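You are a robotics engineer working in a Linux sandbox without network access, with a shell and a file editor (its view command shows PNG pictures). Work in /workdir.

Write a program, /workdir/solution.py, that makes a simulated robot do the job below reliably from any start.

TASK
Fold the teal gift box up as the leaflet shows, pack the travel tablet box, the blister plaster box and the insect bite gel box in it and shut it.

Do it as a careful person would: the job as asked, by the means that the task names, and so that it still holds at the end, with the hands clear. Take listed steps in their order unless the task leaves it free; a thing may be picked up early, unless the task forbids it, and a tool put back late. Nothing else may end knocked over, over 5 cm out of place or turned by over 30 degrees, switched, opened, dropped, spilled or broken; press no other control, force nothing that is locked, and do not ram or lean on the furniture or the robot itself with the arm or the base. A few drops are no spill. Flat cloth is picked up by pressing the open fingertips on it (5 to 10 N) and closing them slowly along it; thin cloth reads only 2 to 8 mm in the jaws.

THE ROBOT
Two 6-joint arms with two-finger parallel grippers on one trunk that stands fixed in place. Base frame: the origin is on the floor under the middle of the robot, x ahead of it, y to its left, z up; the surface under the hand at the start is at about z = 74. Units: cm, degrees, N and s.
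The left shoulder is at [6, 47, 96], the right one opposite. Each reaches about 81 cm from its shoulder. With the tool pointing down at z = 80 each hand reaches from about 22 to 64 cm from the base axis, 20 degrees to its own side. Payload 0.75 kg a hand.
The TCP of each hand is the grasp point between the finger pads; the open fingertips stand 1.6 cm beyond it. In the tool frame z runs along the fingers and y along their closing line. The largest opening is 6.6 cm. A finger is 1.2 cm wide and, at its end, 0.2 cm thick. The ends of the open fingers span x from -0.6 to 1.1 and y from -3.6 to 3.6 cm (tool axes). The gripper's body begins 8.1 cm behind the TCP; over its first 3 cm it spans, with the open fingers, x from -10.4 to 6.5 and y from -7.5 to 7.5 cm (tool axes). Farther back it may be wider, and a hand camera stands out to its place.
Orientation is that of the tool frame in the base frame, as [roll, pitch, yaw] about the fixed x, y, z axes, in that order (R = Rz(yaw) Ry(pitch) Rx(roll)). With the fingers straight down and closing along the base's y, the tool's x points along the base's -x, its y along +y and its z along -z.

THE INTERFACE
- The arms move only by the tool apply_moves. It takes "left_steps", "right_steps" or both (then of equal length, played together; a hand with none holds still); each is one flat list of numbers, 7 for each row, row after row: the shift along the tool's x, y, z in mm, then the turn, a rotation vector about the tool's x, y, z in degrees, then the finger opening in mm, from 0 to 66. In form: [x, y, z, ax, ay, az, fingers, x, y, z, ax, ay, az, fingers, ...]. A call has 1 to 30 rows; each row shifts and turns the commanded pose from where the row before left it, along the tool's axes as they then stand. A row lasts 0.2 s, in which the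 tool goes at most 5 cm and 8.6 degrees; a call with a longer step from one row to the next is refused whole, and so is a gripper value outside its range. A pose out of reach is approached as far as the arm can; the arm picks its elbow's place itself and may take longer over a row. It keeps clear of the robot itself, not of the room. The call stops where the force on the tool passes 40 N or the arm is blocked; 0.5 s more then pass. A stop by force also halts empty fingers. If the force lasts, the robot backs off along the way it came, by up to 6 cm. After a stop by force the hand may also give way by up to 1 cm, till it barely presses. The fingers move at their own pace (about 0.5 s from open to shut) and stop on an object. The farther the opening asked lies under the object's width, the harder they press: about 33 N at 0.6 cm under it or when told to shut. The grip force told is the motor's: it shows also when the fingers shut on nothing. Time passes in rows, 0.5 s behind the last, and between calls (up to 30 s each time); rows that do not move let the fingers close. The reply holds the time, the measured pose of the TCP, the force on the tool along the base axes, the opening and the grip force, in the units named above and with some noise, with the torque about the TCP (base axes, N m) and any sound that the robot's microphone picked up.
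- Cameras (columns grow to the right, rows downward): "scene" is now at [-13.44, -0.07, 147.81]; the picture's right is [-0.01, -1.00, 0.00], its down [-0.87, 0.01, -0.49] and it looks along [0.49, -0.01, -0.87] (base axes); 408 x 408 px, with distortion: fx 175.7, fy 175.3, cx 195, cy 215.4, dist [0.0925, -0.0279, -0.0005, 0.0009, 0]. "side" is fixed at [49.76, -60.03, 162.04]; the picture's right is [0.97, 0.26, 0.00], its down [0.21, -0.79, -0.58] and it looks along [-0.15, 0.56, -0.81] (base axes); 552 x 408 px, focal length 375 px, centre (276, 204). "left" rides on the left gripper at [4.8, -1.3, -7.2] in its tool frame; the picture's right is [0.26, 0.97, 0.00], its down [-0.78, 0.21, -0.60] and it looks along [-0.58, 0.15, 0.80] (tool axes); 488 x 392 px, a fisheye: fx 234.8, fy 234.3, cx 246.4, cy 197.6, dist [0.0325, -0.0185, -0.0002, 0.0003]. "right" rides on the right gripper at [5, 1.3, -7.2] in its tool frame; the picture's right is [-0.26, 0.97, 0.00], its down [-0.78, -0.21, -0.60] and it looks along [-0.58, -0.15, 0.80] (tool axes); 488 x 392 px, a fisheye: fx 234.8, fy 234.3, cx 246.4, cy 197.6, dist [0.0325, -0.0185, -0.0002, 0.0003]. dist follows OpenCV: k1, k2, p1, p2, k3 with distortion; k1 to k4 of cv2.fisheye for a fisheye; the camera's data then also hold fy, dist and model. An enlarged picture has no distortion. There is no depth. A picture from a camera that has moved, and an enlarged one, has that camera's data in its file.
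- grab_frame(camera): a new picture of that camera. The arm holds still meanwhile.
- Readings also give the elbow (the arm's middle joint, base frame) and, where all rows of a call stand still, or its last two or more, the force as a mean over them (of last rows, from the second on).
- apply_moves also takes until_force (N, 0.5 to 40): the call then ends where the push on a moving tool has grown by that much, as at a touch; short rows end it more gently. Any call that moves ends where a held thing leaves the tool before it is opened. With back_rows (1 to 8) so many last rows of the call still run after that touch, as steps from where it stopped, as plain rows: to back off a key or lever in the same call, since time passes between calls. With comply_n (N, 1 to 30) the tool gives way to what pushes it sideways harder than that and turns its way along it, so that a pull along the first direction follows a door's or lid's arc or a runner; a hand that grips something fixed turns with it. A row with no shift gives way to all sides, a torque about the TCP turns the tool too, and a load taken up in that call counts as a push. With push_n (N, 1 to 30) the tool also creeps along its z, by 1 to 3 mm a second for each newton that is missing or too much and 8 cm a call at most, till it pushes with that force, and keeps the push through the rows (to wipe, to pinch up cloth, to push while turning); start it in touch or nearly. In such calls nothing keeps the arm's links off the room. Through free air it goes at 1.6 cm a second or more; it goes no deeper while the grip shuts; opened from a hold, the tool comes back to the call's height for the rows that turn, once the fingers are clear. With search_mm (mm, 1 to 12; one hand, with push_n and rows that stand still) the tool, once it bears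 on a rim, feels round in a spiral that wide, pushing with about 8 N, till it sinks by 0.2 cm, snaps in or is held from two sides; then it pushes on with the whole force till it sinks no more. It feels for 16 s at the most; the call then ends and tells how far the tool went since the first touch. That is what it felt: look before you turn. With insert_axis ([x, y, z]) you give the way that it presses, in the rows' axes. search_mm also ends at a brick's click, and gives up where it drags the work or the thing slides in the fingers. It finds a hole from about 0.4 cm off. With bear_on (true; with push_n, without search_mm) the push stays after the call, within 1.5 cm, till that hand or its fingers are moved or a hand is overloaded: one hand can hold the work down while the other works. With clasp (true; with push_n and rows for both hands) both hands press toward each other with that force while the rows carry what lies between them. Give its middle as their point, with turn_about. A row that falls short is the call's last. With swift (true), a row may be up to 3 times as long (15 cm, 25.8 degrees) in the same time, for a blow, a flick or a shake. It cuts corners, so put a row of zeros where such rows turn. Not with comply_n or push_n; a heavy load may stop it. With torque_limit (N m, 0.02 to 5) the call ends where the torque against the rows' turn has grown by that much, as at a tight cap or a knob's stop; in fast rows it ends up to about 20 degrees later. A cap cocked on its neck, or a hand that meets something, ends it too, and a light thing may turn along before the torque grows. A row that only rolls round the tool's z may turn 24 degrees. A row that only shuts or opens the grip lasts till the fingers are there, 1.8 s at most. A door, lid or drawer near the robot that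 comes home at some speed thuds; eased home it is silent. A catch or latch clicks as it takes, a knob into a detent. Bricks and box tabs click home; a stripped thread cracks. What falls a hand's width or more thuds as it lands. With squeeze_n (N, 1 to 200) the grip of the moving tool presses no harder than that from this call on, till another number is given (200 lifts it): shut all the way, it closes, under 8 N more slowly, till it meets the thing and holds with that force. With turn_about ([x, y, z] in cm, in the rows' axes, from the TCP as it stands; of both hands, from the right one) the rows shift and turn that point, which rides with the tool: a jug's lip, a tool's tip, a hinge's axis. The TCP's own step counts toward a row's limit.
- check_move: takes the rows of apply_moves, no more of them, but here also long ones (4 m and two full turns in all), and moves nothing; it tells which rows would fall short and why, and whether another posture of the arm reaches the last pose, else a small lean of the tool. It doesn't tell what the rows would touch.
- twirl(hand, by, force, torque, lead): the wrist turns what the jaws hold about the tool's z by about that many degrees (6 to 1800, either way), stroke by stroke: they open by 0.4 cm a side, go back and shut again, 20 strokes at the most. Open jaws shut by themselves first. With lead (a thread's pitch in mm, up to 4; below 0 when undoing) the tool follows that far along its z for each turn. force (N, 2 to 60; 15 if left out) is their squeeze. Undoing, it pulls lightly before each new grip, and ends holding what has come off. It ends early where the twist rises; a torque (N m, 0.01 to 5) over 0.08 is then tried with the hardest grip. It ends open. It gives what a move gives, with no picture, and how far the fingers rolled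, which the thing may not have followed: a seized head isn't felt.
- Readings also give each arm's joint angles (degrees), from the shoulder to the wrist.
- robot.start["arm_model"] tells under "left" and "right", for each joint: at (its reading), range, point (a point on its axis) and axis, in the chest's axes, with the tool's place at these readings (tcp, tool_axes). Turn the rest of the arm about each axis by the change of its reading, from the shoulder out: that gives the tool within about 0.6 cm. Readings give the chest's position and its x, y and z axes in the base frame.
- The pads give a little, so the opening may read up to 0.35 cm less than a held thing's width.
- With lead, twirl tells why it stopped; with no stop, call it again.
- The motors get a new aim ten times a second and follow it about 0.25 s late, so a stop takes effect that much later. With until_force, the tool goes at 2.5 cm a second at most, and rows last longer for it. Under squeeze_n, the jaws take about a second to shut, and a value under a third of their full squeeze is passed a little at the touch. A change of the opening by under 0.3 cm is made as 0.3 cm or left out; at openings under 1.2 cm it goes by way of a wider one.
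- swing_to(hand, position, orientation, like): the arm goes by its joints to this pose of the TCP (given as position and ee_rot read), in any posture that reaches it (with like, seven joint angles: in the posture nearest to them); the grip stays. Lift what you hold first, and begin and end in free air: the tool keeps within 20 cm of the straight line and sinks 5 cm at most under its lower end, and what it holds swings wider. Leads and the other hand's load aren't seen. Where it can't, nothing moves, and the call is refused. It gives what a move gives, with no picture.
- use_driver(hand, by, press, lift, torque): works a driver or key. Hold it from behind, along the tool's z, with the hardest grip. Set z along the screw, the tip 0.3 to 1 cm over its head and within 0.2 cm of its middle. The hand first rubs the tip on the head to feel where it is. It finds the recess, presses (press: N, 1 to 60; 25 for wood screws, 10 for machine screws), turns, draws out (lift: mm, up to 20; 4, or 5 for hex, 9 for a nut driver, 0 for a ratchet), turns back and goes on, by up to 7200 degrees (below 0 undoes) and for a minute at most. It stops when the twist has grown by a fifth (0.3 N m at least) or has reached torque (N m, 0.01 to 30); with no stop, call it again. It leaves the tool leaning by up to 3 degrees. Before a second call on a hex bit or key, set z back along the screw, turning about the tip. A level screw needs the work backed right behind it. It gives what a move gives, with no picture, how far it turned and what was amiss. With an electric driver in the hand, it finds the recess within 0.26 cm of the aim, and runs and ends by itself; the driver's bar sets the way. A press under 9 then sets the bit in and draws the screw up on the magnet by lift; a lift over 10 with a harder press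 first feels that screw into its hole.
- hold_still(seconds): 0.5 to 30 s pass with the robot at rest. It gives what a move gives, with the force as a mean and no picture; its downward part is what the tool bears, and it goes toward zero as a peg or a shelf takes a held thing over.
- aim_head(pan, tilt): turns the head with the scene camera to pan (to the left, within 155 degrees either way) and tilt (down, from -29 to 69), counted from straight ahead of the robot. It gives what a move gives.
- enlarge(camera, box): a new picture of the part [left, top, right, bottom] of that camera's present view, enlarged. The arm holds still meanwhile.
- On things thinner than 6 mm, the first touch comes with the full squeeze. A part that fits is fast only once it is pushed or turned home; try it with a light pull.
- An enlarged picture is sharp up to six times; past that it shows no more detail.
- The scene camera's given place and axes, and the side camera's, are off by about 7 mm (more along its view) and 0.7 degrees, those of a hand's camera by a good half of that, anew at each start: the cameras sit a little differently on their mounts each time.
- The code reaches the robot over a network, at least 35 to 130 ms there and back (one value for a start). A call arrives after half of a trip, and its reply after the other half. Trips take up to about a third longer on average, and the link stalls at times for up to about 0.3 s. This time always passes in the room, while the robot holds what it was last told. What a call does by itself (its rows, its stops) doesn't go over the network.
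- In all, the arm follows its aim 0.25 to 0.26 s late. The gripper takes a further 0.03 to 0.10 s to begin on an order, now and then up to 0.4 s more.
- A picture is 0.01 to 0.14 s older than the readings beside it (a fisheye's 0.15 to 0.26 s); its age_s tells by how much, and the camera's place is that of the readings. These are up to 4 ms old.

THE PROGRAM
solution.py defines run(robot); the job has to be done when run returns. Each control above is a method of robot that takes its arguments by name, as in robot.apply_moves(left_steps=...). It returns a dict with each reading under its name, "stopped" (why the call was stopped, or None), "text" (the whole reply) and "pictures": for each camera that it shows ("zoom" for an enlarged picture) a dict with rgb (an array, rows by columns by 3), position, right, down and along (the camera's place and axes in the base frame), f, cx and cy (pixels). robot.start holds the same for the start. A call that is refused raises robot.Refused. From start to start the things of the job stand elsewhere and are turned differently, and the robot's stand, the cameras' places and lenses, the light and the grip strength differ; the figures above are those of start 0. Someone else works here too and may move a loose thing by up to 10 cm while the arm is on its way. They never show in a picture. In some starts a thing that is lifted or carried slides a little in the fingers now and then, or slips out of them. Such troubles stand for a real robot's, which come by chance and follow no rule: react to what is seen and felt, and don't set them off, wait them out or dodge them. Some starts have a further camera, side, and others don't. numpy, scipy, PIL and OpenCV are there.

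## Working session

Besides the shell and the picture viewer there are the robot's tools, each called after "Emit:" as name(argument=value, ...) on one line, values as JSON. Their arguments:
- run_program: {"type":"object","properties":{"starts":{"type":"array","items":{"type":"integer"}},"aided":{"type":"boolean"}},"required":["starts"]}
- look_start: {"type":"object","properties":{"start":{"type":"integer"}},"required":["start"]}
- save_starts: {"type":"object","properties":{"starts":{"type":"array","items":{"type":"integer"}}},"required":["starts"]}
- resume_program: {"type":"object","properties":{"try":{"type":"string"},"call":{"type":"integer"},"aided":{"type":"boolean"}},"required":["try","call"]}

Start 0 reads:
t: 0.0
left_position: [35.39, 22.29, 102.96]
left_ee_rot: [179.4, -0.6, 179.9]
left_contact_force: [1.0, 0.3, 0.0]
left_torque: [0.04, -0.04, 0.02]
left_width: 6.6
left_gripper_force: 0.0
left_joint angles: [40.1, 5.4, 0.0, 89.1, 0.0, 86.4, 40.0]
left_elbow: [12.7, 41.41, 125.31]
right_position: [34.29, -8.72, 101.66]
right_ee_rot: [-179.2, -0.6, 180.0]
right_contact_force: [-0.2, 0.0, -0.7]
right_torque: [-0.02, -0.01, 0.03]
right_width: 6.6
right_gripper_force: 0.0
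right_joint angles: [53.5, 24.7, 0.0, 63.7, 0.0, 92.6, 53.5]
right_elbow: [16.7, -32.6, 120.79]
chest position: [-0.01, -0.01, 95.99]
chest axes: [[1.0, -0.0002, 0.0], [0.0002, 1.0, 0.0], [0.0, 0.0, 1.0]]
head pan, tilt: [-0.6, 60.4]
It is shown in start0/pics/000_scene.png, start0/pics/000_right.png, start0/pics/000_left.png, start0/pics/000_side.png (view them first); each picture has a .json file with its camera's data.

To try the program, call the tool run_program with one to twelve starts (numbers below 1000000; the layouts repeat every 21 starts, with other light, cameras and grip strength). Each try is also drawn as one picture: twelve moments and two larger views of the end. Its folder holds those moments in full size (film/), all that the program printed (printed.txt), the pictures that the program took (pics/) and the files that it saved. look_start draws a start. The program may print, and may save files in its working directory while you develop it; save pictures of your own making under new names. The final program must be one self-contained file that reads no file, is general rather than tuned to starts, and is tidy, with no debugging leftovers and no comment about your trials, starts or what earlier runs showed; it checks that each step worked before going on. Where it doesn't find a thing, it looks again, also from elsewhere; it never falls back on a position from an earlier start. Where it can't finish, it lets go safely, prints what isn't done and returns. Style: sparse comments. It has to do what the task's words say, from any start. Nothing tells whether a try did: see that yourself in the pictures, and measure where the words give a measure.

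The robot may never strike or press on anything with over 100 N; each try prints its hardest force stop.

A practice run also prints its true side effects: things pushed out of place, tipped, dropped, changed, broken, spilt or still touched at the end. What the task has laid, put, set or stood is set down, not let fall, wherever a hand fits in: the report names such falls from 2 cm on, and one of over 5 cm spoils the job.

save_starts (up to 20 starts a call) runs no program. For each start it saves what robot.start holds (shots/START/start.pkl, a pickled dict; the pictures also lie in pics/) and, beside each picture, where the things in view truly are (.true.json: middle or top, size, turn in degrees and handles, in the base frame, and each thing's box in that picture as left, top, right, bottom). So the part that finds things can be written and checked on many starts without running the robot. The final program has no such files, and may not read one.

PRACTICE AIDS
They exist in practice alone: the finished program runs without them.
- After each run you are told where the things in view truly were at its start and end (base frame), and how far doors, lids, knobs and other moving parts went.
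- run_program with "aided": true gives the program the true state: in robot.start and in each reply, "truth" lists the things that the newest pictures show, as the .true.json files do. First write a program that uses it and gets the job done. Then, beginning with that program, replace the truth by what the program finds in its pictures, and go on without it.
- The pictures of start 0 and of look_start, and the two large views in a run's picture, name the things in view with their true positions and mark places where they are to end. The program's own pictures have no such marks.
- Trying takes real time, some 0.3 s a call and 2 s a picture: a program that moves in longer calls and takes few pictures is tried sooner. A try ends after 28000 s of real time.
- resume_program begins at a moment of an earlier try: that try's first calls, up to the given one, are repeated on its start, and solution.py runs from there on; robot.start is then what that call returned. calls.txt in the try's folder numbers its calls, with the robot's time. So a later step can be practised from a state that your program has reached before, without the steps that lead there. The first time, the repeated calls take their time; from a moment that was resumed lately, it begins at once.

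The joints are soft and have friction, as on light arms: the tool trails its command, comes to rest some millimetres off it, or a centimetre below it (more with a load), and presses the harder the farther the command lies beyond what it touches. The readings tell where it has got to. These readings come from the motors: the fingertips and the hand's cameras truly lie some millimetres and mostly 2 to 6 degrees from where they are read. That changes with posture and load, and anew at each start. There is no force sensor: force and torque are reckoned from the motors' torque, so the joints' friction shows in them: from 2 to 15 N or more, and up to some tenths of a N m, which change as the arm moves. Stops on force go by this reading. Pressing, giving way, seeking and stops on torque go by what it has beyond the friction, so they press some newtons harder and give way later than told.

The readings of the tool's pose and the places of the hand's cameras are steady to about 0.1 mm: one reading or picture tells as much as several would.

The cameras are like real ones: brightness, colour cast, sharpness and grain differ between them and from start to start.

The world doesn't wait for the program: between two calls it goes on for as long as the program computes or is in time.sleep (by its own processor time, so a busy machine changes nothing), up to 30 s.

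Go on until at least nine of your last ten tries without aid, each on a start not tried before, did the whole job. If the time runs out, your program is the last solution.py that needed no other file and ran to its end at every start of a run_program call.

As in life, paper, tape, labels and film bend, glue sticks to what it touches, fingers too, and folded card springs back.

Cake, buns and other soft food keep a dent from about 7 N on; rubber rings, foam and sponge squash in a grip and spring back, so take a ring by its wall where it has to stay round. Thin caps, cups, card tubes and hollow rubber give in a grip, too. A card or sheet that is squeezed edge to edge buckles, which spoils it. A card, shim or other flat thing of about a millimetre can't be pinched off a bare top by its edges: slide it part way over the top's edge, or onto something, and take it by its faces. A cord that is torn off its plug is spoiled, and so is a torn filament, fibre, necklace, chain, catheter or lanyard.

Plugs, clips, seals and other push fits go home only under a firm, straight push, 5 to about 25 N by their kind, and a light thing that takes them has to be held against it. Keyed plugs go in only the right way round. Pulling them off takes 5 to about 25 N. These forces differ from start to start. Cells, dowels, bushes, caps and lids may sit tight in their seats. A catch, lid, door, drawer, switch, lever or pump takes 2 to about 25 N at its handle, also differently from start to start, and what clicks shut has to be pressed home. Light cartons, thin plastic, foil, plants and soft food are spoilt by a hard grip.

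```bash
cd /workdir; ls -laR . | head -60; cat start0/pics/*.json; nproc; free -g; python3 -V
```

```text
.:
total 16
drwxr-xr-x  4 agent agent 4096 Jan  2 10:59 .
drwxr-xr-x 22 root  root  4096 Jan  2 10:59 ..
drwxr-xr-x  2 agent agent 4096 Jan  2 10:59 pics
drwxr-xr-x  3 agent agent 4096 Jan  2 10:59 start0

./pics:
total 8
drwxr-xr-x 2 agent agent 4096 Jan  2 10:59 .
drwxr-xr-x 4 agent agent 4096 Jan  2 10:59 ..

./start0:
total 12
drwxr-xr-x 3 agent agent 4096 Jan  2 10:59 .
drwxr-xr-x 4 agent agent 4096 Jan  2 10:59 ..
drwxr-xr-x 2 agent agent 4096 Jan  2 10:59 pics

./start0/pics:
total 1172
drwxr-xr-x 2 agent agent   4096 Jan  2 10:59 .
drwxr-xr-x 3 agent agent   4096 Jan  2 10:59 ..
-rw-r--r-- 1 agent agent    273 Jan  1  1970 000_left.json
-rw-r--r-- 1 agent agent 274222 Jan  1  1970 000_left.png
-rw-r--r-- 1 agent agent    272 Jan  1  1970 000_right.json
-rw-r--r-- 1 agent agent 273254 Jan  1  1970 000_right.png
-rw-r--r-- 1 agent agent    276 Jan  1  1970 000_scene.json
-rw-r--r-- 1 agent agent 266152 Jan  1  1970 000_scene.png
-rw-r--r-- 1 agent agent    196 Jan  1  1970 000_side.json
-rw-r--r-- 1 agent agent 356433 Jan  1  1970 000_side.png
{"position": [30.52, 20.87, 110.38], "right": [-0.2555, 0.9667, 0.0133], "down": [0.7815, 0.1983, 0.5916], "along": [0.5694, 0.1615, -0.8061], "f": 234.8, "cx": 246.4, "cy": 197.6, "fy": 234.3, "dist": [0.0325, -0.0185, -0.0002, 0.0003], "model": "fisheye", "age_s": 0.231}{"position": [29.33, -7.34, 108.8], "right": [0.2554, 0.9667, -0.0148], "down": [0.7809, -0.1973, 0.5927], "along": [0.57, -0.1629, -0.8054], "f": 234.8, "cx": 246.4, "cy": 197.6, "fy": 234.3, "dist": [0.0325, -0.0185, -0.0002, 0.0003], "model": "fisheye", "age_s": 0.195}{"position": [-13.44, -0.07, 147.81], "right": [-0.0102, -0.9999, 0.0], "down": [-0.869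, 0.0089, -0.4947], "along": [0.4946, -0.0051, -0.8691], "f": 175.7, "cx": 195.0, "cy": 215.4, "fy": 175.3, "dist": [0.0925, -0.0279, -0.0005, 0.0009, 0], "model": "radial", "age_s": 0.081}{"position": [49.76, -60.03, 162.04], "right": [0.9654, 0.2608, 0.0], "down": [0.2121, -0.7851, -0.5819], "along": [-0.1517, 0.5618, -0.8133], "f": 375.2, "cx": 276.0, "cy": 204.0, "age_s": 0.085}2
               total        used        free      shared  buff/cache   available
Mem:               3           0           3           0           0           3
Swap:              0           0           0
Python 3.13.15
```

View /workdir/start0/pics/000_scene.png

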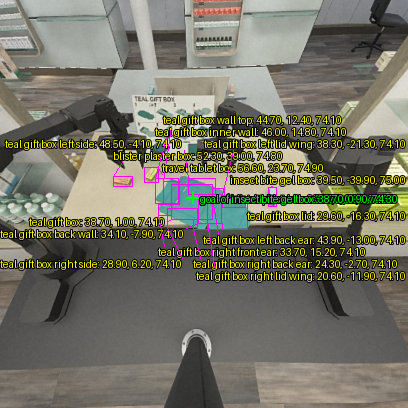

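View /workdir/start0/pics/000_right.png

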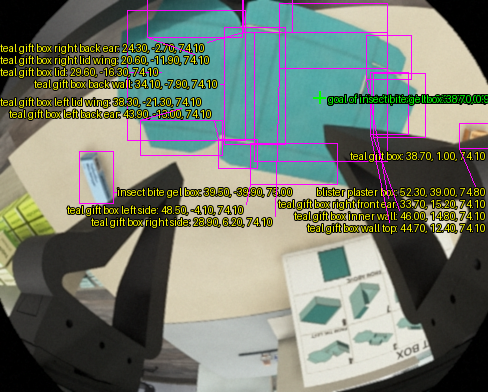

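View /workdir/start0/pics/000_left.png

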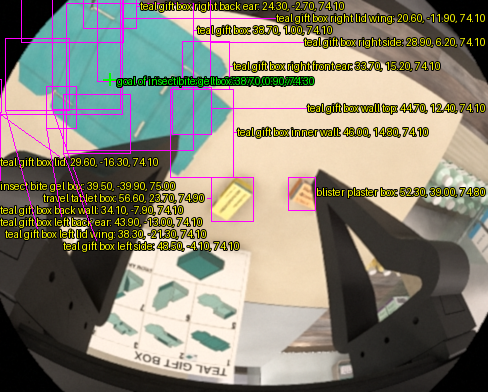

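View /workdir/start0/pics/000_side.png

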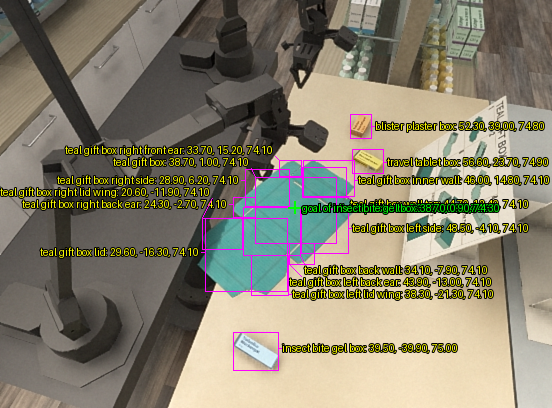

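Emit:
save_starts(starts=[0,1,2,3,4,5,6,7,8,9,10,11,12,13,14,15,16,17,18,19])

```text
shots/0: start.pkl, pics/000_scene.true.json, pics/000_right.true.json, pics/000_left.true.json, pics/000_side.true.json
shots/1: start.pkl, pics/000_scene.true.json, pics/000_right.true.json, pics/000_left.true.json, pics/000_side.true.json
shots/2: start.pkl, pics/000_scene.true.json, pics/000_right.true.json, pics/000_left.true.json, pics/000_side.true.json
shots/3: start.pkl, pics/000_scene.true.json, pics/000_right.true.json, pics/000_left.true.json, pics/000_side.true.json
shots/4: start.pkl, pics/000_scene.true.json, pics/000_right.true.json, pics/000_left.true.json, pics/000_side.true.json
shots/5: start.pkl, pics/000_scene.true.json, pics/000_right.true.json, pics/000_left.true.json, pics/000_side.true.json
shots/6: start.pkl, pics/000_scene.true.json, pics/000_right.true.json, pics/000_left.true.json, pics/000_side.true.json
shots/7: start.pkl, pics/000_scene.true.json, pics/000_right.true.json, pics/000_left.true.json, pics/000_side.true.json
shots/8: start.pkl, pics/000_scene.true.json, pics/000_right.true.json, pics/000_left.true.json, pics/000_side.true.json
shots/9: start.pkl, pics/000_scene.true.json, pics/000_right.true.json, pics/000_left.true.json, pics/000_side.true.json
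shots/10: start.pkl, pics/000_scene.true.json, pics/000_right.true.json, pics/000_left.true.json, pics/000_side.true.json
shots/11: start.pkl, pics/000_scene.true.json, pics/000_right.true.json, pics/000_left.true.json, pics/000_side.true.json
shots/12: start.pkl, pics/000_scene.true.json, pics/000_right.true.json, pics/000_left.true.json, pics/000_side.true.json
shots/13: start.pkl, pics/000_scene.true.json, pics/000_right.true.json, pics/000_left.true.json, pics/000_side.true.json
shots/14: start.pkl, pics/000_scene.true.json, pics/000_right.true.json, pics/000_left.true.json, pics/000_side.true.json
shots/15: start.pkl, pics/000_scene.true.json, pics/000_right.true.json, pics/000_left.true.json, pics/000_side.true.json
shots/16: start.pkl, pics/000_scene.true.json, pics/000_right.true.json, pics/000_left.true.json, pics/000_side.true.json
shots/17: start.pkl, pics/000_scene.true.json, pics/000_right.true.json, pics/000_left.true.json, pics/000_side.true.json
shots/18: start.pkl, pics/000_scene.true.json, pics/000_right.true.json, pics/000_left.true.json, pics/000_side.true.json
shots/19: start.pkl, pics/000_scene.true.json, pics/000_right.true.json, pics/000_left.true.json, pics/000_side.true.json
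```

```bash
cd /workdir; ls shots shots/0 shots/0/pics; cat shots/0/pics/*scene.true.json; pip list 2>/dev/null
```

```text
shots:
0
1
10
11
12
13
14
15
16
17
18
19
2
3
4
5
6
7
8
9

shots/0:
pics
start.pkl

shots/0/pics:
000_left.json
000_left.png
000_left.true.json
000_right.json
000_right.png
000_right.true.json
000_scene.json
000_scene.png
000_scene.true.json
000_side.json
000_side.png
000_side.true.json
{"time_s": 0.0, "things": [{"name": "teal gift box", "centre": [38.7, 1.0, 74.1], "size": [17.3, 15.3, 0.3], "yaw": 152.0, "tilt": 0, "foot_top_z": [74.0, 74.3], "box": [171, 184, 212, 219]}, {"name": "travel tablet box", "centre": [56.6, 23.7, 74.9], "size": [8.5, 4.0, 1.8], "yaw": -24.0, "tilt": 0, "foot_top_z": [74.0, 75.8], "box": [144, 167, 158, 182]}, {"name": "teal gift box inside", "top": [38.7, 0.9, 74.3], "size": [14.6, 11.6], "yaw": 152.0}, {"name": "blister plaster box", "centre": [52.3, 39.0, 74.8], "size": [9.0, 4.2, 1.7], "yaw": 78.0, "tilt": 0, "foot_top_z": [74.0, 75.7], "box": [113, 176, 132, 186]}, {"name": "insect bite gel box", "centre": [39.5, -39.9, 75.0], "size": [10.0, 3.0, 2.0], "yaw": -15.0, "tilt": 0, "foot_top_z": [74.0, 76.0], "box": [268, 187, 276, 206]}, {"name": "teal gift box back wall", "centre": [34.1, -7.9, 74.1], "moves": "turns", "axis": [-0.89, 0.47, 0.0], "pivot": [35.2, -5.8, 74.1], "now": -0.0, "shut_open": [90.0, 0.0], "box": [198, 194, 221, 223]}, {"name": "teal gift box lid", "centre": [29.6, -16.3, 74.1], "moves": "turns", "axis": [-0.89, 0.47, 0.0], "pivot": [32.9, -10.0, 74.1], "now": -0.0, "shut_open": [90.0, 0.0], "box": [207, 198, 247, 229]}, {"name": "teal gift box left back ear", "centre": [43.9, -13.0, 74.1], "handles": [[42.0, -14.3, 74.1]], "moves": "turns", "axis": [-0.89, 0.47, 0.0], "pivot": [45.2, -10.6, 74.1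], "now": 0.0, "shut_open": [90.0, 0.0], "box": [212, 188, 224, 197]}, {"name": "teal gift box right front ear", "centre": [33.7, 15.2, 74.1], "handles": [[35.2, 17.1, 74.1]], "moves": "turns", "axis": [0.89, -0.47, 0.0], "pivot": [32.3, 12.7, 74.1], "now": -0.0, "shut_open": [90.0, 0.0], "box": [158, 204, 171, 215]}, {"name": "teal gift box right back ear", "centre": [24.3, -2.7, 74.1], "handles": [[23.7, -4.7, 74.1]], "moves": "turns", "axis": [-0.89, 0.47, 0.0], "pivot": [25.5, -0.3, 74.1], "now": 0.0, "shut_open": [90.0, 0.0], "box": [193, 219, 207, 229]}, {"name": "teal gift box left lid wing", "centre": [38.3, -21.3, 74.1], "handles": [[39.0, -22.9, 74.1]], "moves": "turns", "axis": [-0.47, -0.89, 0.0], "pivot": [36.9, -20.2, 74.1], "now": 0.0, "shut_open": [90.0, 0.0], "box": [222, 195, 245, 207]}, {"name": "teal gift box right lid wing", "centre": [20.6, -11.9, 74.1], "handles": [[18.9, -12.3, 74.1]], "moves": "turns", "axis": [0.47, 0.89, 0.0], "pivot": [22.3, -12.5, 74.1], "now": 0.0, "shut_open": [90.0, 0.0], "box": [208, 223, 222, 229]}, {"name": "teal gift box left side", "centre": [48.5, -4.1, 74.1], "moves": "turns", "axis": [-0.47, -0.89, 0.0], "pivot": [46.4, -3.0, 74.1], "now": 0.0, "shut_open": [90.0, 0.0], "box": [188, 178, 215, 194]}, {"name": "teal gift box inner wall", "centre": [46.0, 14.8, 74.1], "handles": [[46.7, 16.1, 74.1]], "moves": "turns", "axis": [0.89, -0.47, 0.0], "pivot": [44.9, 12.7, 74.1], "now": -0.0, "shut_open": [90.0, 0.0], "box": [155, 178, 178, 203]}, {"name": "teal gift box right side", "centre": [28.9, 6.2, 74.1], "moves": "turns", "axis": [0.47, 0.89, 0.0], "pivot": [31.1, 5.1, 74.1], "now": 0.0, "shut_open": [90.0, 0.0], "box": [167, 208, 197, 227]}, {"name": "teal gift box wall top", "centre": [44.7, 12.4, 74.1], "moves":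 "turns", "axis": [0.89, -0.47, 0.0], "pivot": [44.5, 12.1, 74.1], "now": -0.0, "shut_open": [90.0, 0.0], "box": [163, 181, 179, 204]}]}
```

```bash
cd /workdir; python3 - <<'E'
import pickle, json, numpy as np
s=pickle.load(open('shots/0/start.pkl','rb'))
for k,v in s.items():
    if k=='pictures':
        for c,p in v.items():
            print(c,{a:(b.shape if a=='rgb' else b) for a,b in p.items()})
    else: print(k,v)
import cv2, scipy; print(cv2.__version__, scipy.__version__, np.__version__)
for i in range(20):
    T={}
    for c in ['scene','side','left','right']:
        try:
            for t in json.load(open(f'shots/{i}/pics/000_{c}.true.json'))['things']: T[t['name']]=t
        except FileNotFoundError: print('no',c)
    print(i)
    for n,t in T.items():
        if 'moves' not in t: print('   ',n,t.get('centre',t.get('top')),t['size'],t['yaw'])
    print('   ',[n[14:] for n,t in T.items() if 'moves' in t])
E
```

```text
stopped None
text t: 0.0
left_position: [35.39, 22.29, 102.96]
left_ee_rot: [179.4, -0.6, 179.9]
left_contact_force: [1.0, 0.3, 0.0]
left_torque: [0.04, -0.04, 0.02]
left_width: 6.6
left_gripper_force: 0.0
left_joint angles: [40.1, 5.4, 0.0, 89.1, 0.0, 86.4, 40.0]
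left_elbow: [12.7, 41.41, 125.31]
right_position: [34.29, -8.72, 101.66]
right_ee_rot: [-179.2, -0.6, 180.0]
right_contact_force: [-0.2, 0.0, -0.7]
right_torque: [-0.02, -0.01, 0.03]
right_width: 6.6
right_gripper_force: 0.0
right_joint angles: [53.5, 24.7, 0.0, 63.7, 0.0, 92.6, 53.5]
right_elbow: [16.7, -32.6, 120.79]
chest position: [-0.01, -0.01, 95.99]
chest axes: [[1.0, -0.0002, 0.0], [0.0002, 1.0, 0.0], [0.0, 0.0, 1.0]]
head pan, tilt: [-0.6, 60.4]
t 0.0
left_position [35.39, 22.29, 102.96]
left_ee_rot [179.4, -0.6, 179.9]
left_contact_force [1.0, 0.3, 0.0]
left_torque [0.04, -0.04, 0.02]
left_width 6.6
left_gripper_force 0.0
left_joint angles [40.1, 5.4, 0.0, 89.1, 0.0, 86.4, 40.0]
left_elbow [12.7, 41.41, 125.31]
right_position [34.29, -8.72, 101.66]
right_ee_rot [-179.2, -0.6, 180.0]
right_contact_force [-0.2, 0.0, -0.7]
right_torque [-0.02, -0.01, 0.03]
right_width 6.6
right_gripper_force 0.0
right_joint angles [53.5, 24.7, 0.0, 63.7, 0.0, 92.6, 53.5]
right_elbow [16.7, -32.6, 120.79]
chest position [-0.01, -0.01, 95.99]
chest axes [[1.0, -0.0002, 0.0], [0.0002, 1.0, 0.0], [0.0, 0.0, 1.0]]
head pan, tilt [-0.6, 60.4]
scene {'position': array([-1.3440e+01, -7.0000e-02,  1.4781e+02]), 'right': array([-0.0102, -0.9999,  0.    ]), 'down': array([-0.869 ,  0.0089, -0.4947]), 'along': array([ 0.4946, -0.0051, -0.8691]), 'f': 175.7, 'cx': 195.0, 'cy': 215.4, 'fy': 175.3, 'dist': array([ 0.0925, -0.0279, -0.0005,  0.0009,  0.    ]), 'model': 'radial', 'age_s': 0.081, 'rgb': (408, 408, 3)}
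right {'position': array([ 29.33,  -7.34, 108.8 ]), 'right': array([ 0.2554,  0.9667, -0.0148]), 'down': array([ 0.7809, -0.1973,  0.5927]), 'along': array([ 0.57  , -0.1629, -0.8054]), 'f': 234.8, 'cx': 246.4, 'cy': 197.6, 'fy': 234.3, 'dist': array([ 0.0325, -0.0185, -0.0002,  0.0003]), 'model': 'fisheye', 'age_s': 0.195, 'rgb': (392, 488, 3)}
left {'position': array([ 30.52,  20.87, 110.38]), 'right': array([-0.2555,  0.9667,  0.0133]), 'down': array([0.7815, 0.1983, 0.5916]), 'along': array([ 0.5694,  0.1615, -0.8061]), 'f': 234.8, 'cx': 246.4, 'cy': 197.6, 'fy': 234.3, 'dist': array([ 0.0325, -0.0185, -0.0002,  0.0003]), 'model': 'fisheye', 'age_s': 0.231, 'rgb': (392, 488, 3)}
side {'position': array([ 49.76, -60.03, 162.04]), 'right': array([0.9654, 0.2608, 0.    ]), 'down': array([ 0.2121, -0.7851, -0.5819]), 'along': array([-0.1517,  0.5618, -0.8133]), 'f': 375.2, 'cx': 276.0, 'cy': 204.0, 'age_s': 0.085, 'rgb': (408, 552, 3)}
arm_model {'left': {'at': [40.06, 5.44, 0.0, 89.08, -0.03, 86.36, 39.96], 'range': [[-175.0, 175.0], [-104.0, 70.0], [0.0, 0.0], [2.0, 178.0], [-175.0, 175.0], [-105.0, 126.0], [-175.0, 175.0]], 'point': [[6.0, 47.0, -4.8], [6.0, 47.0, 0.0], [6.0, 47.0, 0.0], [12.71, 41.35, 29.3], [27.97, 28.52, 27.72], [35.6, 22.11, 26.94], [35.49, 22.22, 16.46]], 'axis': [[0.0, 0.0, -1.0], [0.6436, 0.7654, 0.0], [0.0, 0.0, 0.0], [0.6436, 0.7654, 0.0], [-0.763, 0.6416, 0.0788], [0.6436, 0.7654, 0.0006], [0.0114, -0.0104, 0.9999]], 'slides': [False, False, False, False, False, False, False], 'tcp': [35.38, 22.31, 6.96], 'tool_axes': [[-0.9999, 0.0009, 0.0106], [0.001, 0.9999, 0.0103], [-0.0106, 0.0104, -0.9999]]}, 'right': {'at': [53.53, 24.69, 0.0, 63.7, 0.01, 92.61, 53.48], 'range': [[-175.0, 175.0], [-104.0, 70.0], [0.0, 0.0], [2.0, 178.0], [-175.0, 175.0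], [-105.0, 126.0], [-175.0, 175.0]], 'point': [[6.0, -47.0, -4.81], [6.0, -47.0, 0.0], [6.0, -47.0, 0.0], [16.66, -32.57, 24.77], [28.55, -16.5, 25.33], [34.49, -8.46, 25.62], [34.38, -8.6, 15.14]], 'axis': [[0.0, 0.0, 1.0], [-0.8041, 0.5944, 0.0], [0.0, 0.0, 0.0], [-0.8041, 0.5944, 0.0], [0.5942, 0.8038, 0.0282], [-0.8042, 0.5944, 0.0003], [-0.0105, -0.0138, -0.9999]], 'slides': [False, False, False, False, False, False, False], 'tcp': [34.29, -8.73, 5.64], 'tool_axes': [[-1.0, 0.0, 0.0097], [-0.0001, 0.9999, -0.0138], [-0.0097, -0.0138, -0.9999]]}}
4.12.0 1.16.1 2.3.5
0
    teal gift box [38.7, 1.0, 74.1] [17.3, 15.3, 0.3] 152.0
    travel tablet box [56.6, 23.7, 74.9] [8.5, 4.0, 1.8] -24.0
    teal gift box inside [38.7, 0.9, 74.3] [14.6, 11.6] 152.0
    blister plaster box [52.3, 39.0, 74.8] [9.0, 4.2, 1.7] 78.0
    insect bite gel box [39.5, -39.9, 75.0] [10.0, 3.0, 2.0] -15.0
    ['back wall', 'lid', 'left back ear', 'right front ear', 'right back ear', 'left lid wing', 'right lid wing', 'left side', 'inner wall', 'right side', 'wall top']
1
    teal gift box [42.4, 13.4, 74.1] [17.3, 15.3, 0.3] 159.0
    travel tablet box [35.6, 54.2, 74.9] [8.5, 4.0, 1.8] 132.0
    teal gift box inside [42.4, 13.2, 74.3] [14.6, 11.6] 159.0
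    blister plaster box [57.5, 41.5, 74.8] [9.0, 4.2, 1.7] 110.0
    insect bite gel box [49.1, -31.0, 75.0] [10.0, 3.0, 2.0] -4.0
    ['lid', 'back wall', 'right lid wing', 'left lid wing', 'lid flap', 'right back ear', 'left back ear', 'right front ear', 'inner wall', 'right side', 'wall top']
2
    teal gift box [46.1, -2.9, 74.1] [17.3, 15.3, 0.3] -172.0
    travel tablet box [46.4, 24.7, 74.9] [8.5, 4.0, 1.8] -97.0
    teal gift box inside [46.1, -3.1, 74.3] [14.6, 11.6] -172.0
    blister plaster box [56.5, 35.1, 74.8] [9.0, 4.2, 1.7] 12.0
    insect bite gel box [62.9, -39.7, 75.0] [10.0, 3.0, 2.0] 103.0
    ['inner wall', 'wall top', 'front wall', 'right front ear', 'left front ear', 'right back ear', 'right side', 'right lid wing', 'back wall', 'left side', 'lid']
3
    teal gift box [49.6, 5.2, 74.1] [17.3, 15.3, 0.3] 169.0
    travel tablet box [47.6, 35.7, 74.9] [8.5, 4.0, 1.8] 79.0
    teal gift box inside [49.5, 5.0, 74.3] [14.6, 11.6] 169.0
    blister plaster box [66.0, 35.6, 74.8] [9.0, 4.2, 1.7] -155.0
    insect bite gel box [61.5, -34.4, 75.0] [10.0, 3.0, 2.0] -118.0
    ['inner wall', 'right front ear', 'wall top', 'front wall', 'right back ear', 'right lid wing', 'right side', 'lid', 'back wall', 'left front ear', 'lid flap']
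4
    teal gift box [48.9, 2.4, 74.1] [17.3, 15.3, 0.3] 177.0
    travel tablet box [44.0, 29.1, 74.9] [8.5, 4.0, 1.8] 67.0
    teal gift box inside [48.9, 2.3, 74.3] [14.6, 11.6] 177.0
    blister plaster box [67.9, 20.1, 74.8] [9.0, 4.2, 1.7] 62.0
    insect bite gel box [49.2, -40.9, 75.0] [10.0, 3.0, 2.0] -48.0
    ['right lid wing', 'right back ear', 'lid', 'back wall', 'right side', 'right front ear', 'lid flap', 'left lid wing', 'left back ear', 'front wall', 'wall top']
5
    teal gift box [38.8, 5.7, 74.1] [17.3, 15.3, 0.3] -174.0
    travel tablet box [44.7, 31.7, 74.9] [8.5, 4.0, 1.8] 88.0
    teal gift box inside [38.8, 5.5, 74.3] [14.6, 11.6] -174.0
    blister plaster box [60.3, 36.1, 74.8] [9.0, 4.2, 1.7] 69.0
    insect bite gel box [46.9, -33.7, 75.0] [10.0, 3.0, 2.0] -110.0
    ['right back ear', 'right lid wing', 'right side', 'back wall', 'inner wall', 'lid', 'wall top', 'front wall', 'right front ear', 'left front ear', 'lid flap']
6
    teal gift box [38.4, 3.2, 74.1] [17.3, 15.3, 0.3] 169.0
    travel tablet box [64.1, 24.3, 74.9] [8.5, 4.0, 1.8] 79.0
    teal gift box inside [38.4, 3.0, 74.3] [14.6, 11.6] 169.0
    blister plaster box [49.1, 29.3, 74.8] [9.0, 4.2, 1.7] 139.0
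    insect bite gel box [41.0, -32.7, 75.0] [10.0, 3.0, 2.0] -138.0
    ['inner wall', 'lid', 'wall top', 'back wall', 'front wall', 'right lid wing', 'right front ear', 'right back ear', 'lid flap', 'left lid wing', 'left back ear']
7
    teal gift box [47.1, -2.2, 74.1] [17.3, 15.3, 0.3] 172.0
    travel tablet box [47.0, 28.6, 74.9] [8.5, 4.0, 1.8] 33.0
    teal gift box inside [47.1, -2.4, 74.3] [14.6, 11.6] 172.0
    blister plaster box [63.7, 27.2, 74.8] [9.0, 4.2, 1.7] 64.0
    insect bite gel box [69.9, -42.5, 75.0] [10.0, 3.0, 2.0] 100.0
    ['right lid wing', 'lid', 'right back ear', 'back wall', 'lid flap', 'left lid wing', 'right side', 'left back ear', 'right front ear', 'left side', 'wall top']
8
    teal gift box [41.1, 15.3, 74.1] [17.3, 15.3, 0.3] -174.0
    travel tablet box [52.0, 39.9, 74.9] [8.5, 4.0, 1.8] 135.0
    teal gift box inside [41.2, 15.1, 74.3] [14.6, 11.6] -174.0
    blister plaster box [45.3, 52.2, 74.8] [9.0, 4.2, 1.7] -141.0
    insect bite gel box [39.3, -27.1, 75.0] [10.0, 3.0, 2.0] -64.0
    ['right back ear', 'right lid wing', 'back wall', 'lid', 'right side', 'inner wall', 'wall top', 'front wall', 'lid flap', 'right front ear', 'left front ear']
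9
    teal gift box [44.6, -1.8, 74.1] [17.3, 15.3, 0.3] 170.0
    travel tablet box [43.4, 26.3, 74.9] [8.5, 4.0, 1.8] 157.0
    teal gift box inside [44.6, -2.0, 74.3] [14.6, 11.6] 170.0
    blister plaster box [58.4, 19.7, 74.8] [9.0, 4.2, 1.7] 138.0
    insect bite gel box [65.8, -37.4, 75.0] [10.0, 3.0, 2.0] -162.0
    ['right front ear', 'right back ear', 'right side', 'right lid wing', 'wall top', 'inner wall', 'front wall', 'back wall', 'lid', 'lid flap', 'left back ear']
10
    teal gift box [48.0, -17.0, 74.1] [17.3, 15.3, 0.3] -4.0
    travel tablet box [30.6, 6.5, 74.9] [8.5, 4.0, 1.8] -72.0
    teal gift box inside [48.0, -16.9, 74.3] [14.6, 11.6] -4.0
    blister plaster box [54.8, 25.5, 74.8] [9.0, 4.2, 1.7] -36.0
    insect bite gel box [42.1, -48.4, 75.0] [10.0, 3.0, 2.0] -82.0
    ['inner wall', 'wall top', 'front wall', 'left front ear', 'right front ear', 'left side', 'right side', 'left lid wing', 'left back ear', 'back wall', 'lid']
11
    teal gift box [44.7, 2.2, 74.1] [17.3, 15.3, 0.3] 150.0
    travel tablet box [41.5, 29.5, 74.9] [8.5, 4.0, 1.8] -120.0
    teal gift box inside [44.6, 2.1, 74.3] [14.6, 11.6] 150.0
    blister plaster box [56.2, 25.4, 74.8] [9.0, 4.2, 1.7] 54.0
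    insect bite gel box [48.9, -33.2, 75.0] [10.0, 3.0, 2.0] 56.0
    ['right front ear', 'right side', 'right lid wing', 'right back ear', 'lid', 'back wall', 'front wall', 'lid flap', 'wall top', 'inner wall', 'left lid wing']
12
    teal gift box [37.6, 12.8, 74.1] [17.3, 15.3, 0.3] 167.0
    travel tablet box [56.5, 27.7, 74.9] [8.5, 4.0, 1.8] -34.0
    teal gift box inside [37.6, 12.6, 74.3] [14.6, 11.6] 167.0
    blister plaster box [43.4, 50.9, 74.8] [9.0, 4.2, 1.7] 146.0
    insect bite gel box [50.2, -21.6, 75.0] [10.0, 3.0, 2.0] 165.0
    ['lid', 'back wall', 'left lid wing', 'left back ear', 'lid flap', 'right lid wing', 'right back ear', 'left side', 'right side', 'inner wall', 'wall top']
13
    teal gift box [37.7, 20.9, 74.1] [17.3, 15.3, 0.3] 162.0
    travel tablet box [40.9, 53.3, 74.9] [8.5, 4.0, 1.8] -116.0
    teal gift box inside [37.7, 20.8, 74.3] [14.6, 11.6] 162.0
    blister plaster box [54.4, 43.7, 74.8] [9.0, 4.2, 1.7] -75.0
    insect bite gel box [42.6, -26.7, 75.0] [10.0, 3.0, 2.0] -46.0
    ['lid', 'right lid wing', 'lid flap', 'back wall', 'left lid wing', 'right back ear', 'inner wall', 'wall top', 'left back ear', 'right front ear', 'front wall']
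14
    teal gift box [47.8, -6.8, 74.1] [17.3, 15.3, 0.3] -168.0
    travel tablet box [38.5, 18.0, 74.9] [8.5, 4.0, 1.8] 108.0
    teal gift box inside [47.8, -7.0, 74.3] [14.6, 11.6] -168.0
    blister plaster box [63.7, 19.7, 74.8] [9.0, 4.2, 1.7] -22.0
    insect bite gel box [36.0, -43.1, 75.0] [10.0, 3.0, 2.0] 122.0
    ['right back ear', 'right lid wing', 'back wall', 'lid', 'right side', 'lid flap', 'right front ear', 'inner wall', 'wall top', 'left lid wing', 'left back ear']
15
    teal gift box [47.9, -13.2, 74.1] [17.3, 15.3, 0.3] -163.0
    travel tablet box [33.3, 10.5, 74.9] [8.5, 4.0, 1.8] 92.0
    teal gift box inside [48.0, -13.4, 74.3] [14.6, 11.6] -163.0
    blister plaster box [44.5, 22.5, 74.8] [9.0, 4.2, 1.7] -127.0
    insect bite gel box [44.5, -48.8, 75.0] [10.0, 3.0, 2.0] -83.0
    ['right side', 'right front ear', 'right back ear', 'inner wall', 'wall top', 'front wall', 'back wall', 'right lid wing', 'lid', 'left front ear', 'left side']
16
    teal gift box [45.5, -2.2, 74.1] [17.3, 15.3, 0.3] -179.0
    travel tablet box [44.4, 32.6, 74.9] [8.5, 4.0, 1.8] -141.0
    teal gift box inside [45.5, -2.3, 74.3] [14.6, 11.6] -179.0
    blister plaster box [69.4, 16.2, 74.8] [9.0, 4.2, 1.7] -66.0
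    insect bite gel box [60.0, -39.3, 75.0] [10.0, 3.0, 2.0] -90.0
    ['inner wall', 'wall top', 'right front ear', 'front wall', 'right side', 'left front ear', 'left side', 'right back ear', 'back wall', 'right lid wing', 'left back ear']
17
    teal gift box [48.2, -14.9, 74.1] [17.3, 15.3, 0.3] 10.0
    travel tablet box [39.7, 25.9, 74.9] [8.5, 4.0, 1.8] 83.0
    teal gift box inside [48.2, -14.7, 74.3] [14.6, 11.6] 10.0
    blister plaster box [50.1, 24.6, 74.8] [9.0, 4.2, 1.7] 20.0
    insect bite gel box [57.8, -40.2, 75.0] [10.0, 3.0, 2.0] 109.0
    ['left side', 'left front ear', 'left back ear', 'front wall', 'back wall', 'left lid wing', 'lid flap', 'wall top', 'inner wall', 'lid', 'right side']
18
    teal gift box [48.9, 2.5, 74.1] [17.3, 15.3, 0.3] 162.0
    travel tablet box [44.8, 34.2, 74.9] [8.5, 4.0, 1.8] 46.0
    teal gift box inside [48.8, 2.3, 74.3] [14.6, 11.6] 162.0
    blister plaster box [40.8, 21.6, 74.8] [9.0, 4.2, 1.7] 18.0
    insect bite gel box [52.7, -42.9, 75.0] [10.0, 3.0, 2.0] -141.0
    ['right lid wing', 'right front ear', 'right back ear', 'lid', 'back wall', 'right side', 'front wall', 'wall top', 'inner wall', 'lid flap', 'left lid wing']
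19
    teal gift box [39.5, 0.3, 74.1] [17.3, 15.3, 0.3] -151.0
    travel tablet box [40.7, 24.6, 74.9] [8.5, 4.0, 1.8] -54.0
    teal gift box inside [39.6, 0.2, 74.3] [14.6, 11.6] -151.0
    blister plaster box [55.4, 32.5, 74.8] [9.0, 4.2, 1.7] 143.0
    insect bite gel box [51.2, -42.7, 75.0] [10.0, 3.0, 2.0] -169.0
    ['right side', 'right back ear', 'inner wall', 'wall top', 'right front ear', 'front wall', 'back wall', 'right lid wing', 'left front ear', 'lid', 'left side']
```

Emit:
save_starts(starts=[20,21,22,31,38])

```text
shots/20: start.pkl, pics/000_scene.true.json, pics/000_right.true.json, pics/000_left.true.json, pics/000_side.true.json
shots/21: start.pkl, pics/000_scene.true.json, pics/000_right.true.json, pics/000_left.true.json, pics/000_side.true.json
shots/22: start.pkl, pics/000_scene.true.json, pics/000_right.true.json, pics/000_left.true.json, pics/000_side.true.json
shots/31: start.pkl, pics/000_scene.true.json, pics/000_right.true.json, pics/000_left.true.json, pics/000_side.true.json
shots/38: start.pkl, pics/000_scene.true.json, pics/000_right.true.json, pics/000_left.true.json, pics/000_side.true.json
```

```bash
cd /workdir; mkdir -p v; python3 - <<'E'
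import cv2, numpy as np, os
for cam in ['side','scene']:
    ims=[]
    for i in range(20):
        p=f'shots/{i}/pics/000_{cam}.png'
        im=cv2.imread(p)
        if cam=='scene': im=im[60:300,40:368]
        else: im=cv2.resize(im,(368,272),interpolation=cv2.INTER_AREA)
        cv2.putText(im,str(i),(5,20),0,0.7,(0,0,255),2)
        ims.append(im)
    cv2.imwrite(f'v/all_{cam}.png',np.vstack([np.hstack(ims[r*4:r*4+4]) for r in range(5)]))
E
```

```text
(no output)
```

View /workdir/v/all_side.png

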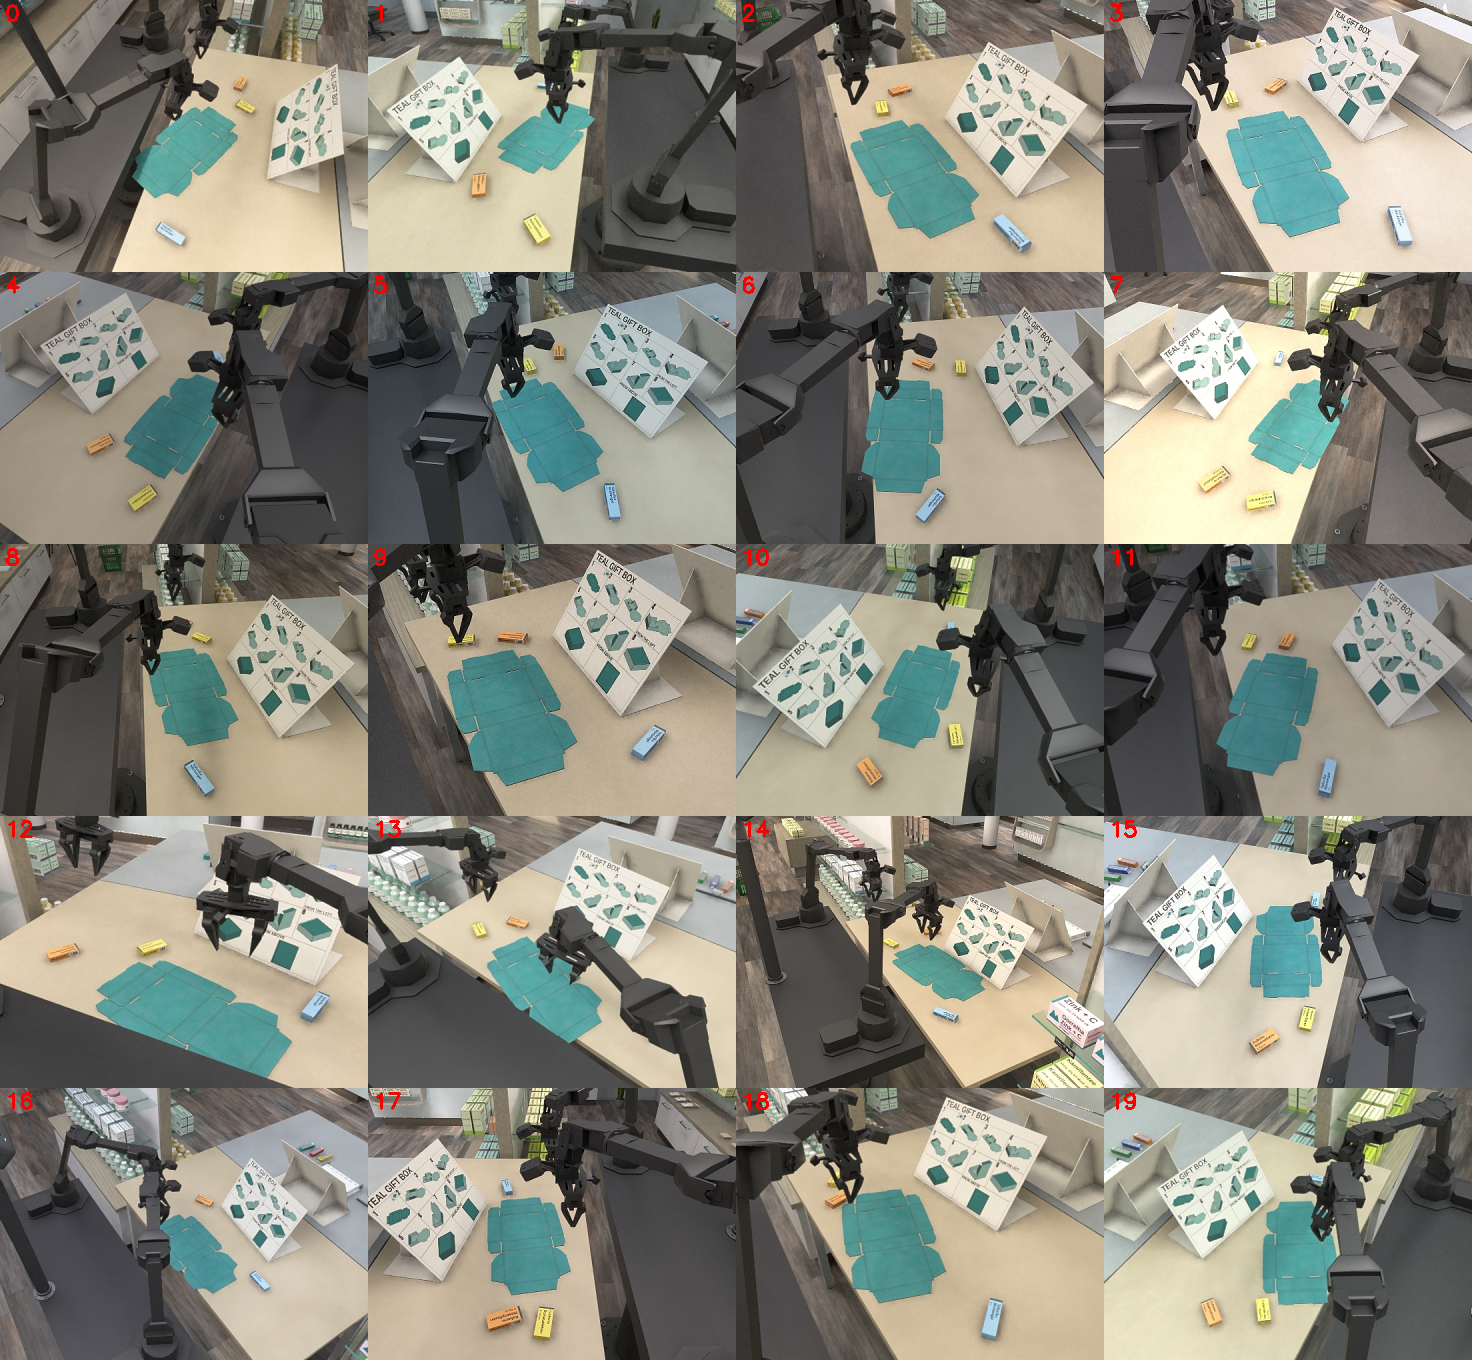

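View /workdir/v/all_scene.png

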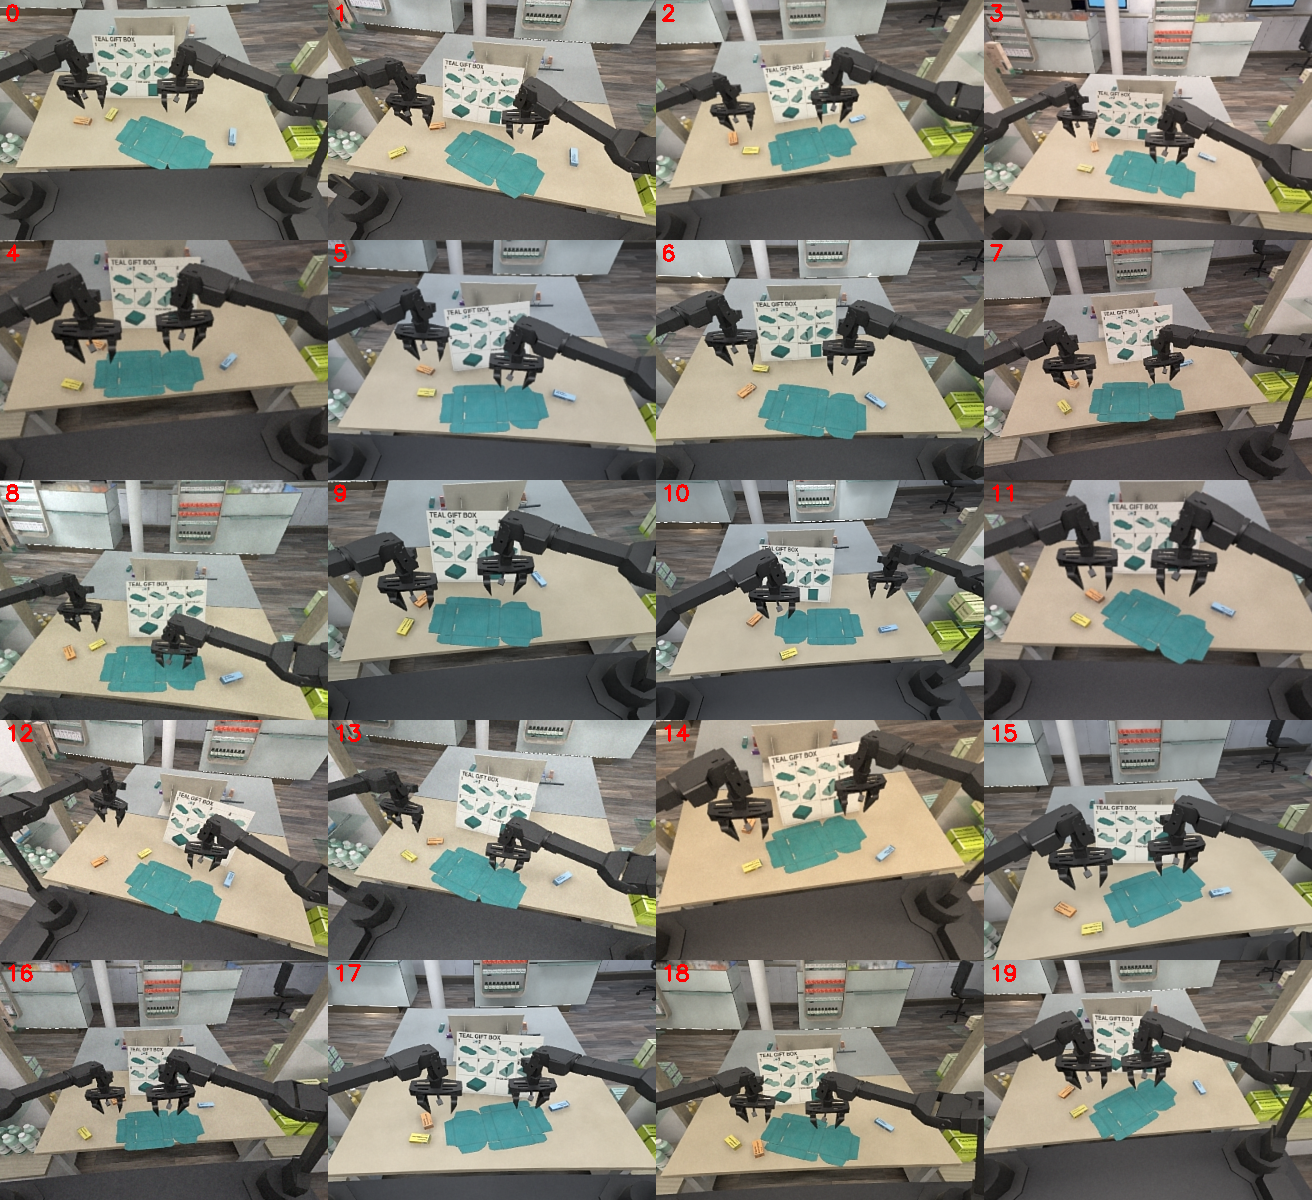

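```bash
cd /workdir; cat > solution.py <<'E'
import numpy as np
def run(robot):
    print(robot.start.get('truth'))
    r=robot.apply_moves(left_steps=[10,30,0,0,0,0,66]*5, right_steps=[10,-40,0,0,0,0,66]*5)
    print(r['text']); print(r['pictures'].keys())
    r=robot.grab_frame(camera='scene')
    print(r['text'])
    r=robot.enlarge(camera='scene',box=[130,85,230,165])
    print(r['text'])
    print({k:v for k,v in r['pictures']['zoom'].items() if k!='rgb'}, r['pictures']['zoom']['rgb'].shape)
    for bx in ([130,95,180,130],[170,95,220,130],[130,125,180,160],[170,125,220,160],[150,170,260,240]):
        r=robot.enlarge(camera='scene',box=bx)
    r=robot.enlarge(camera='side',box=[190,150,370,300])
    r=robot.enlarge(camera='side',box=[400,90,520,280])
    import inspect
    print([a for a in dir(robot) if not a.startswith('_')])
E
```

```text
(no output)
```

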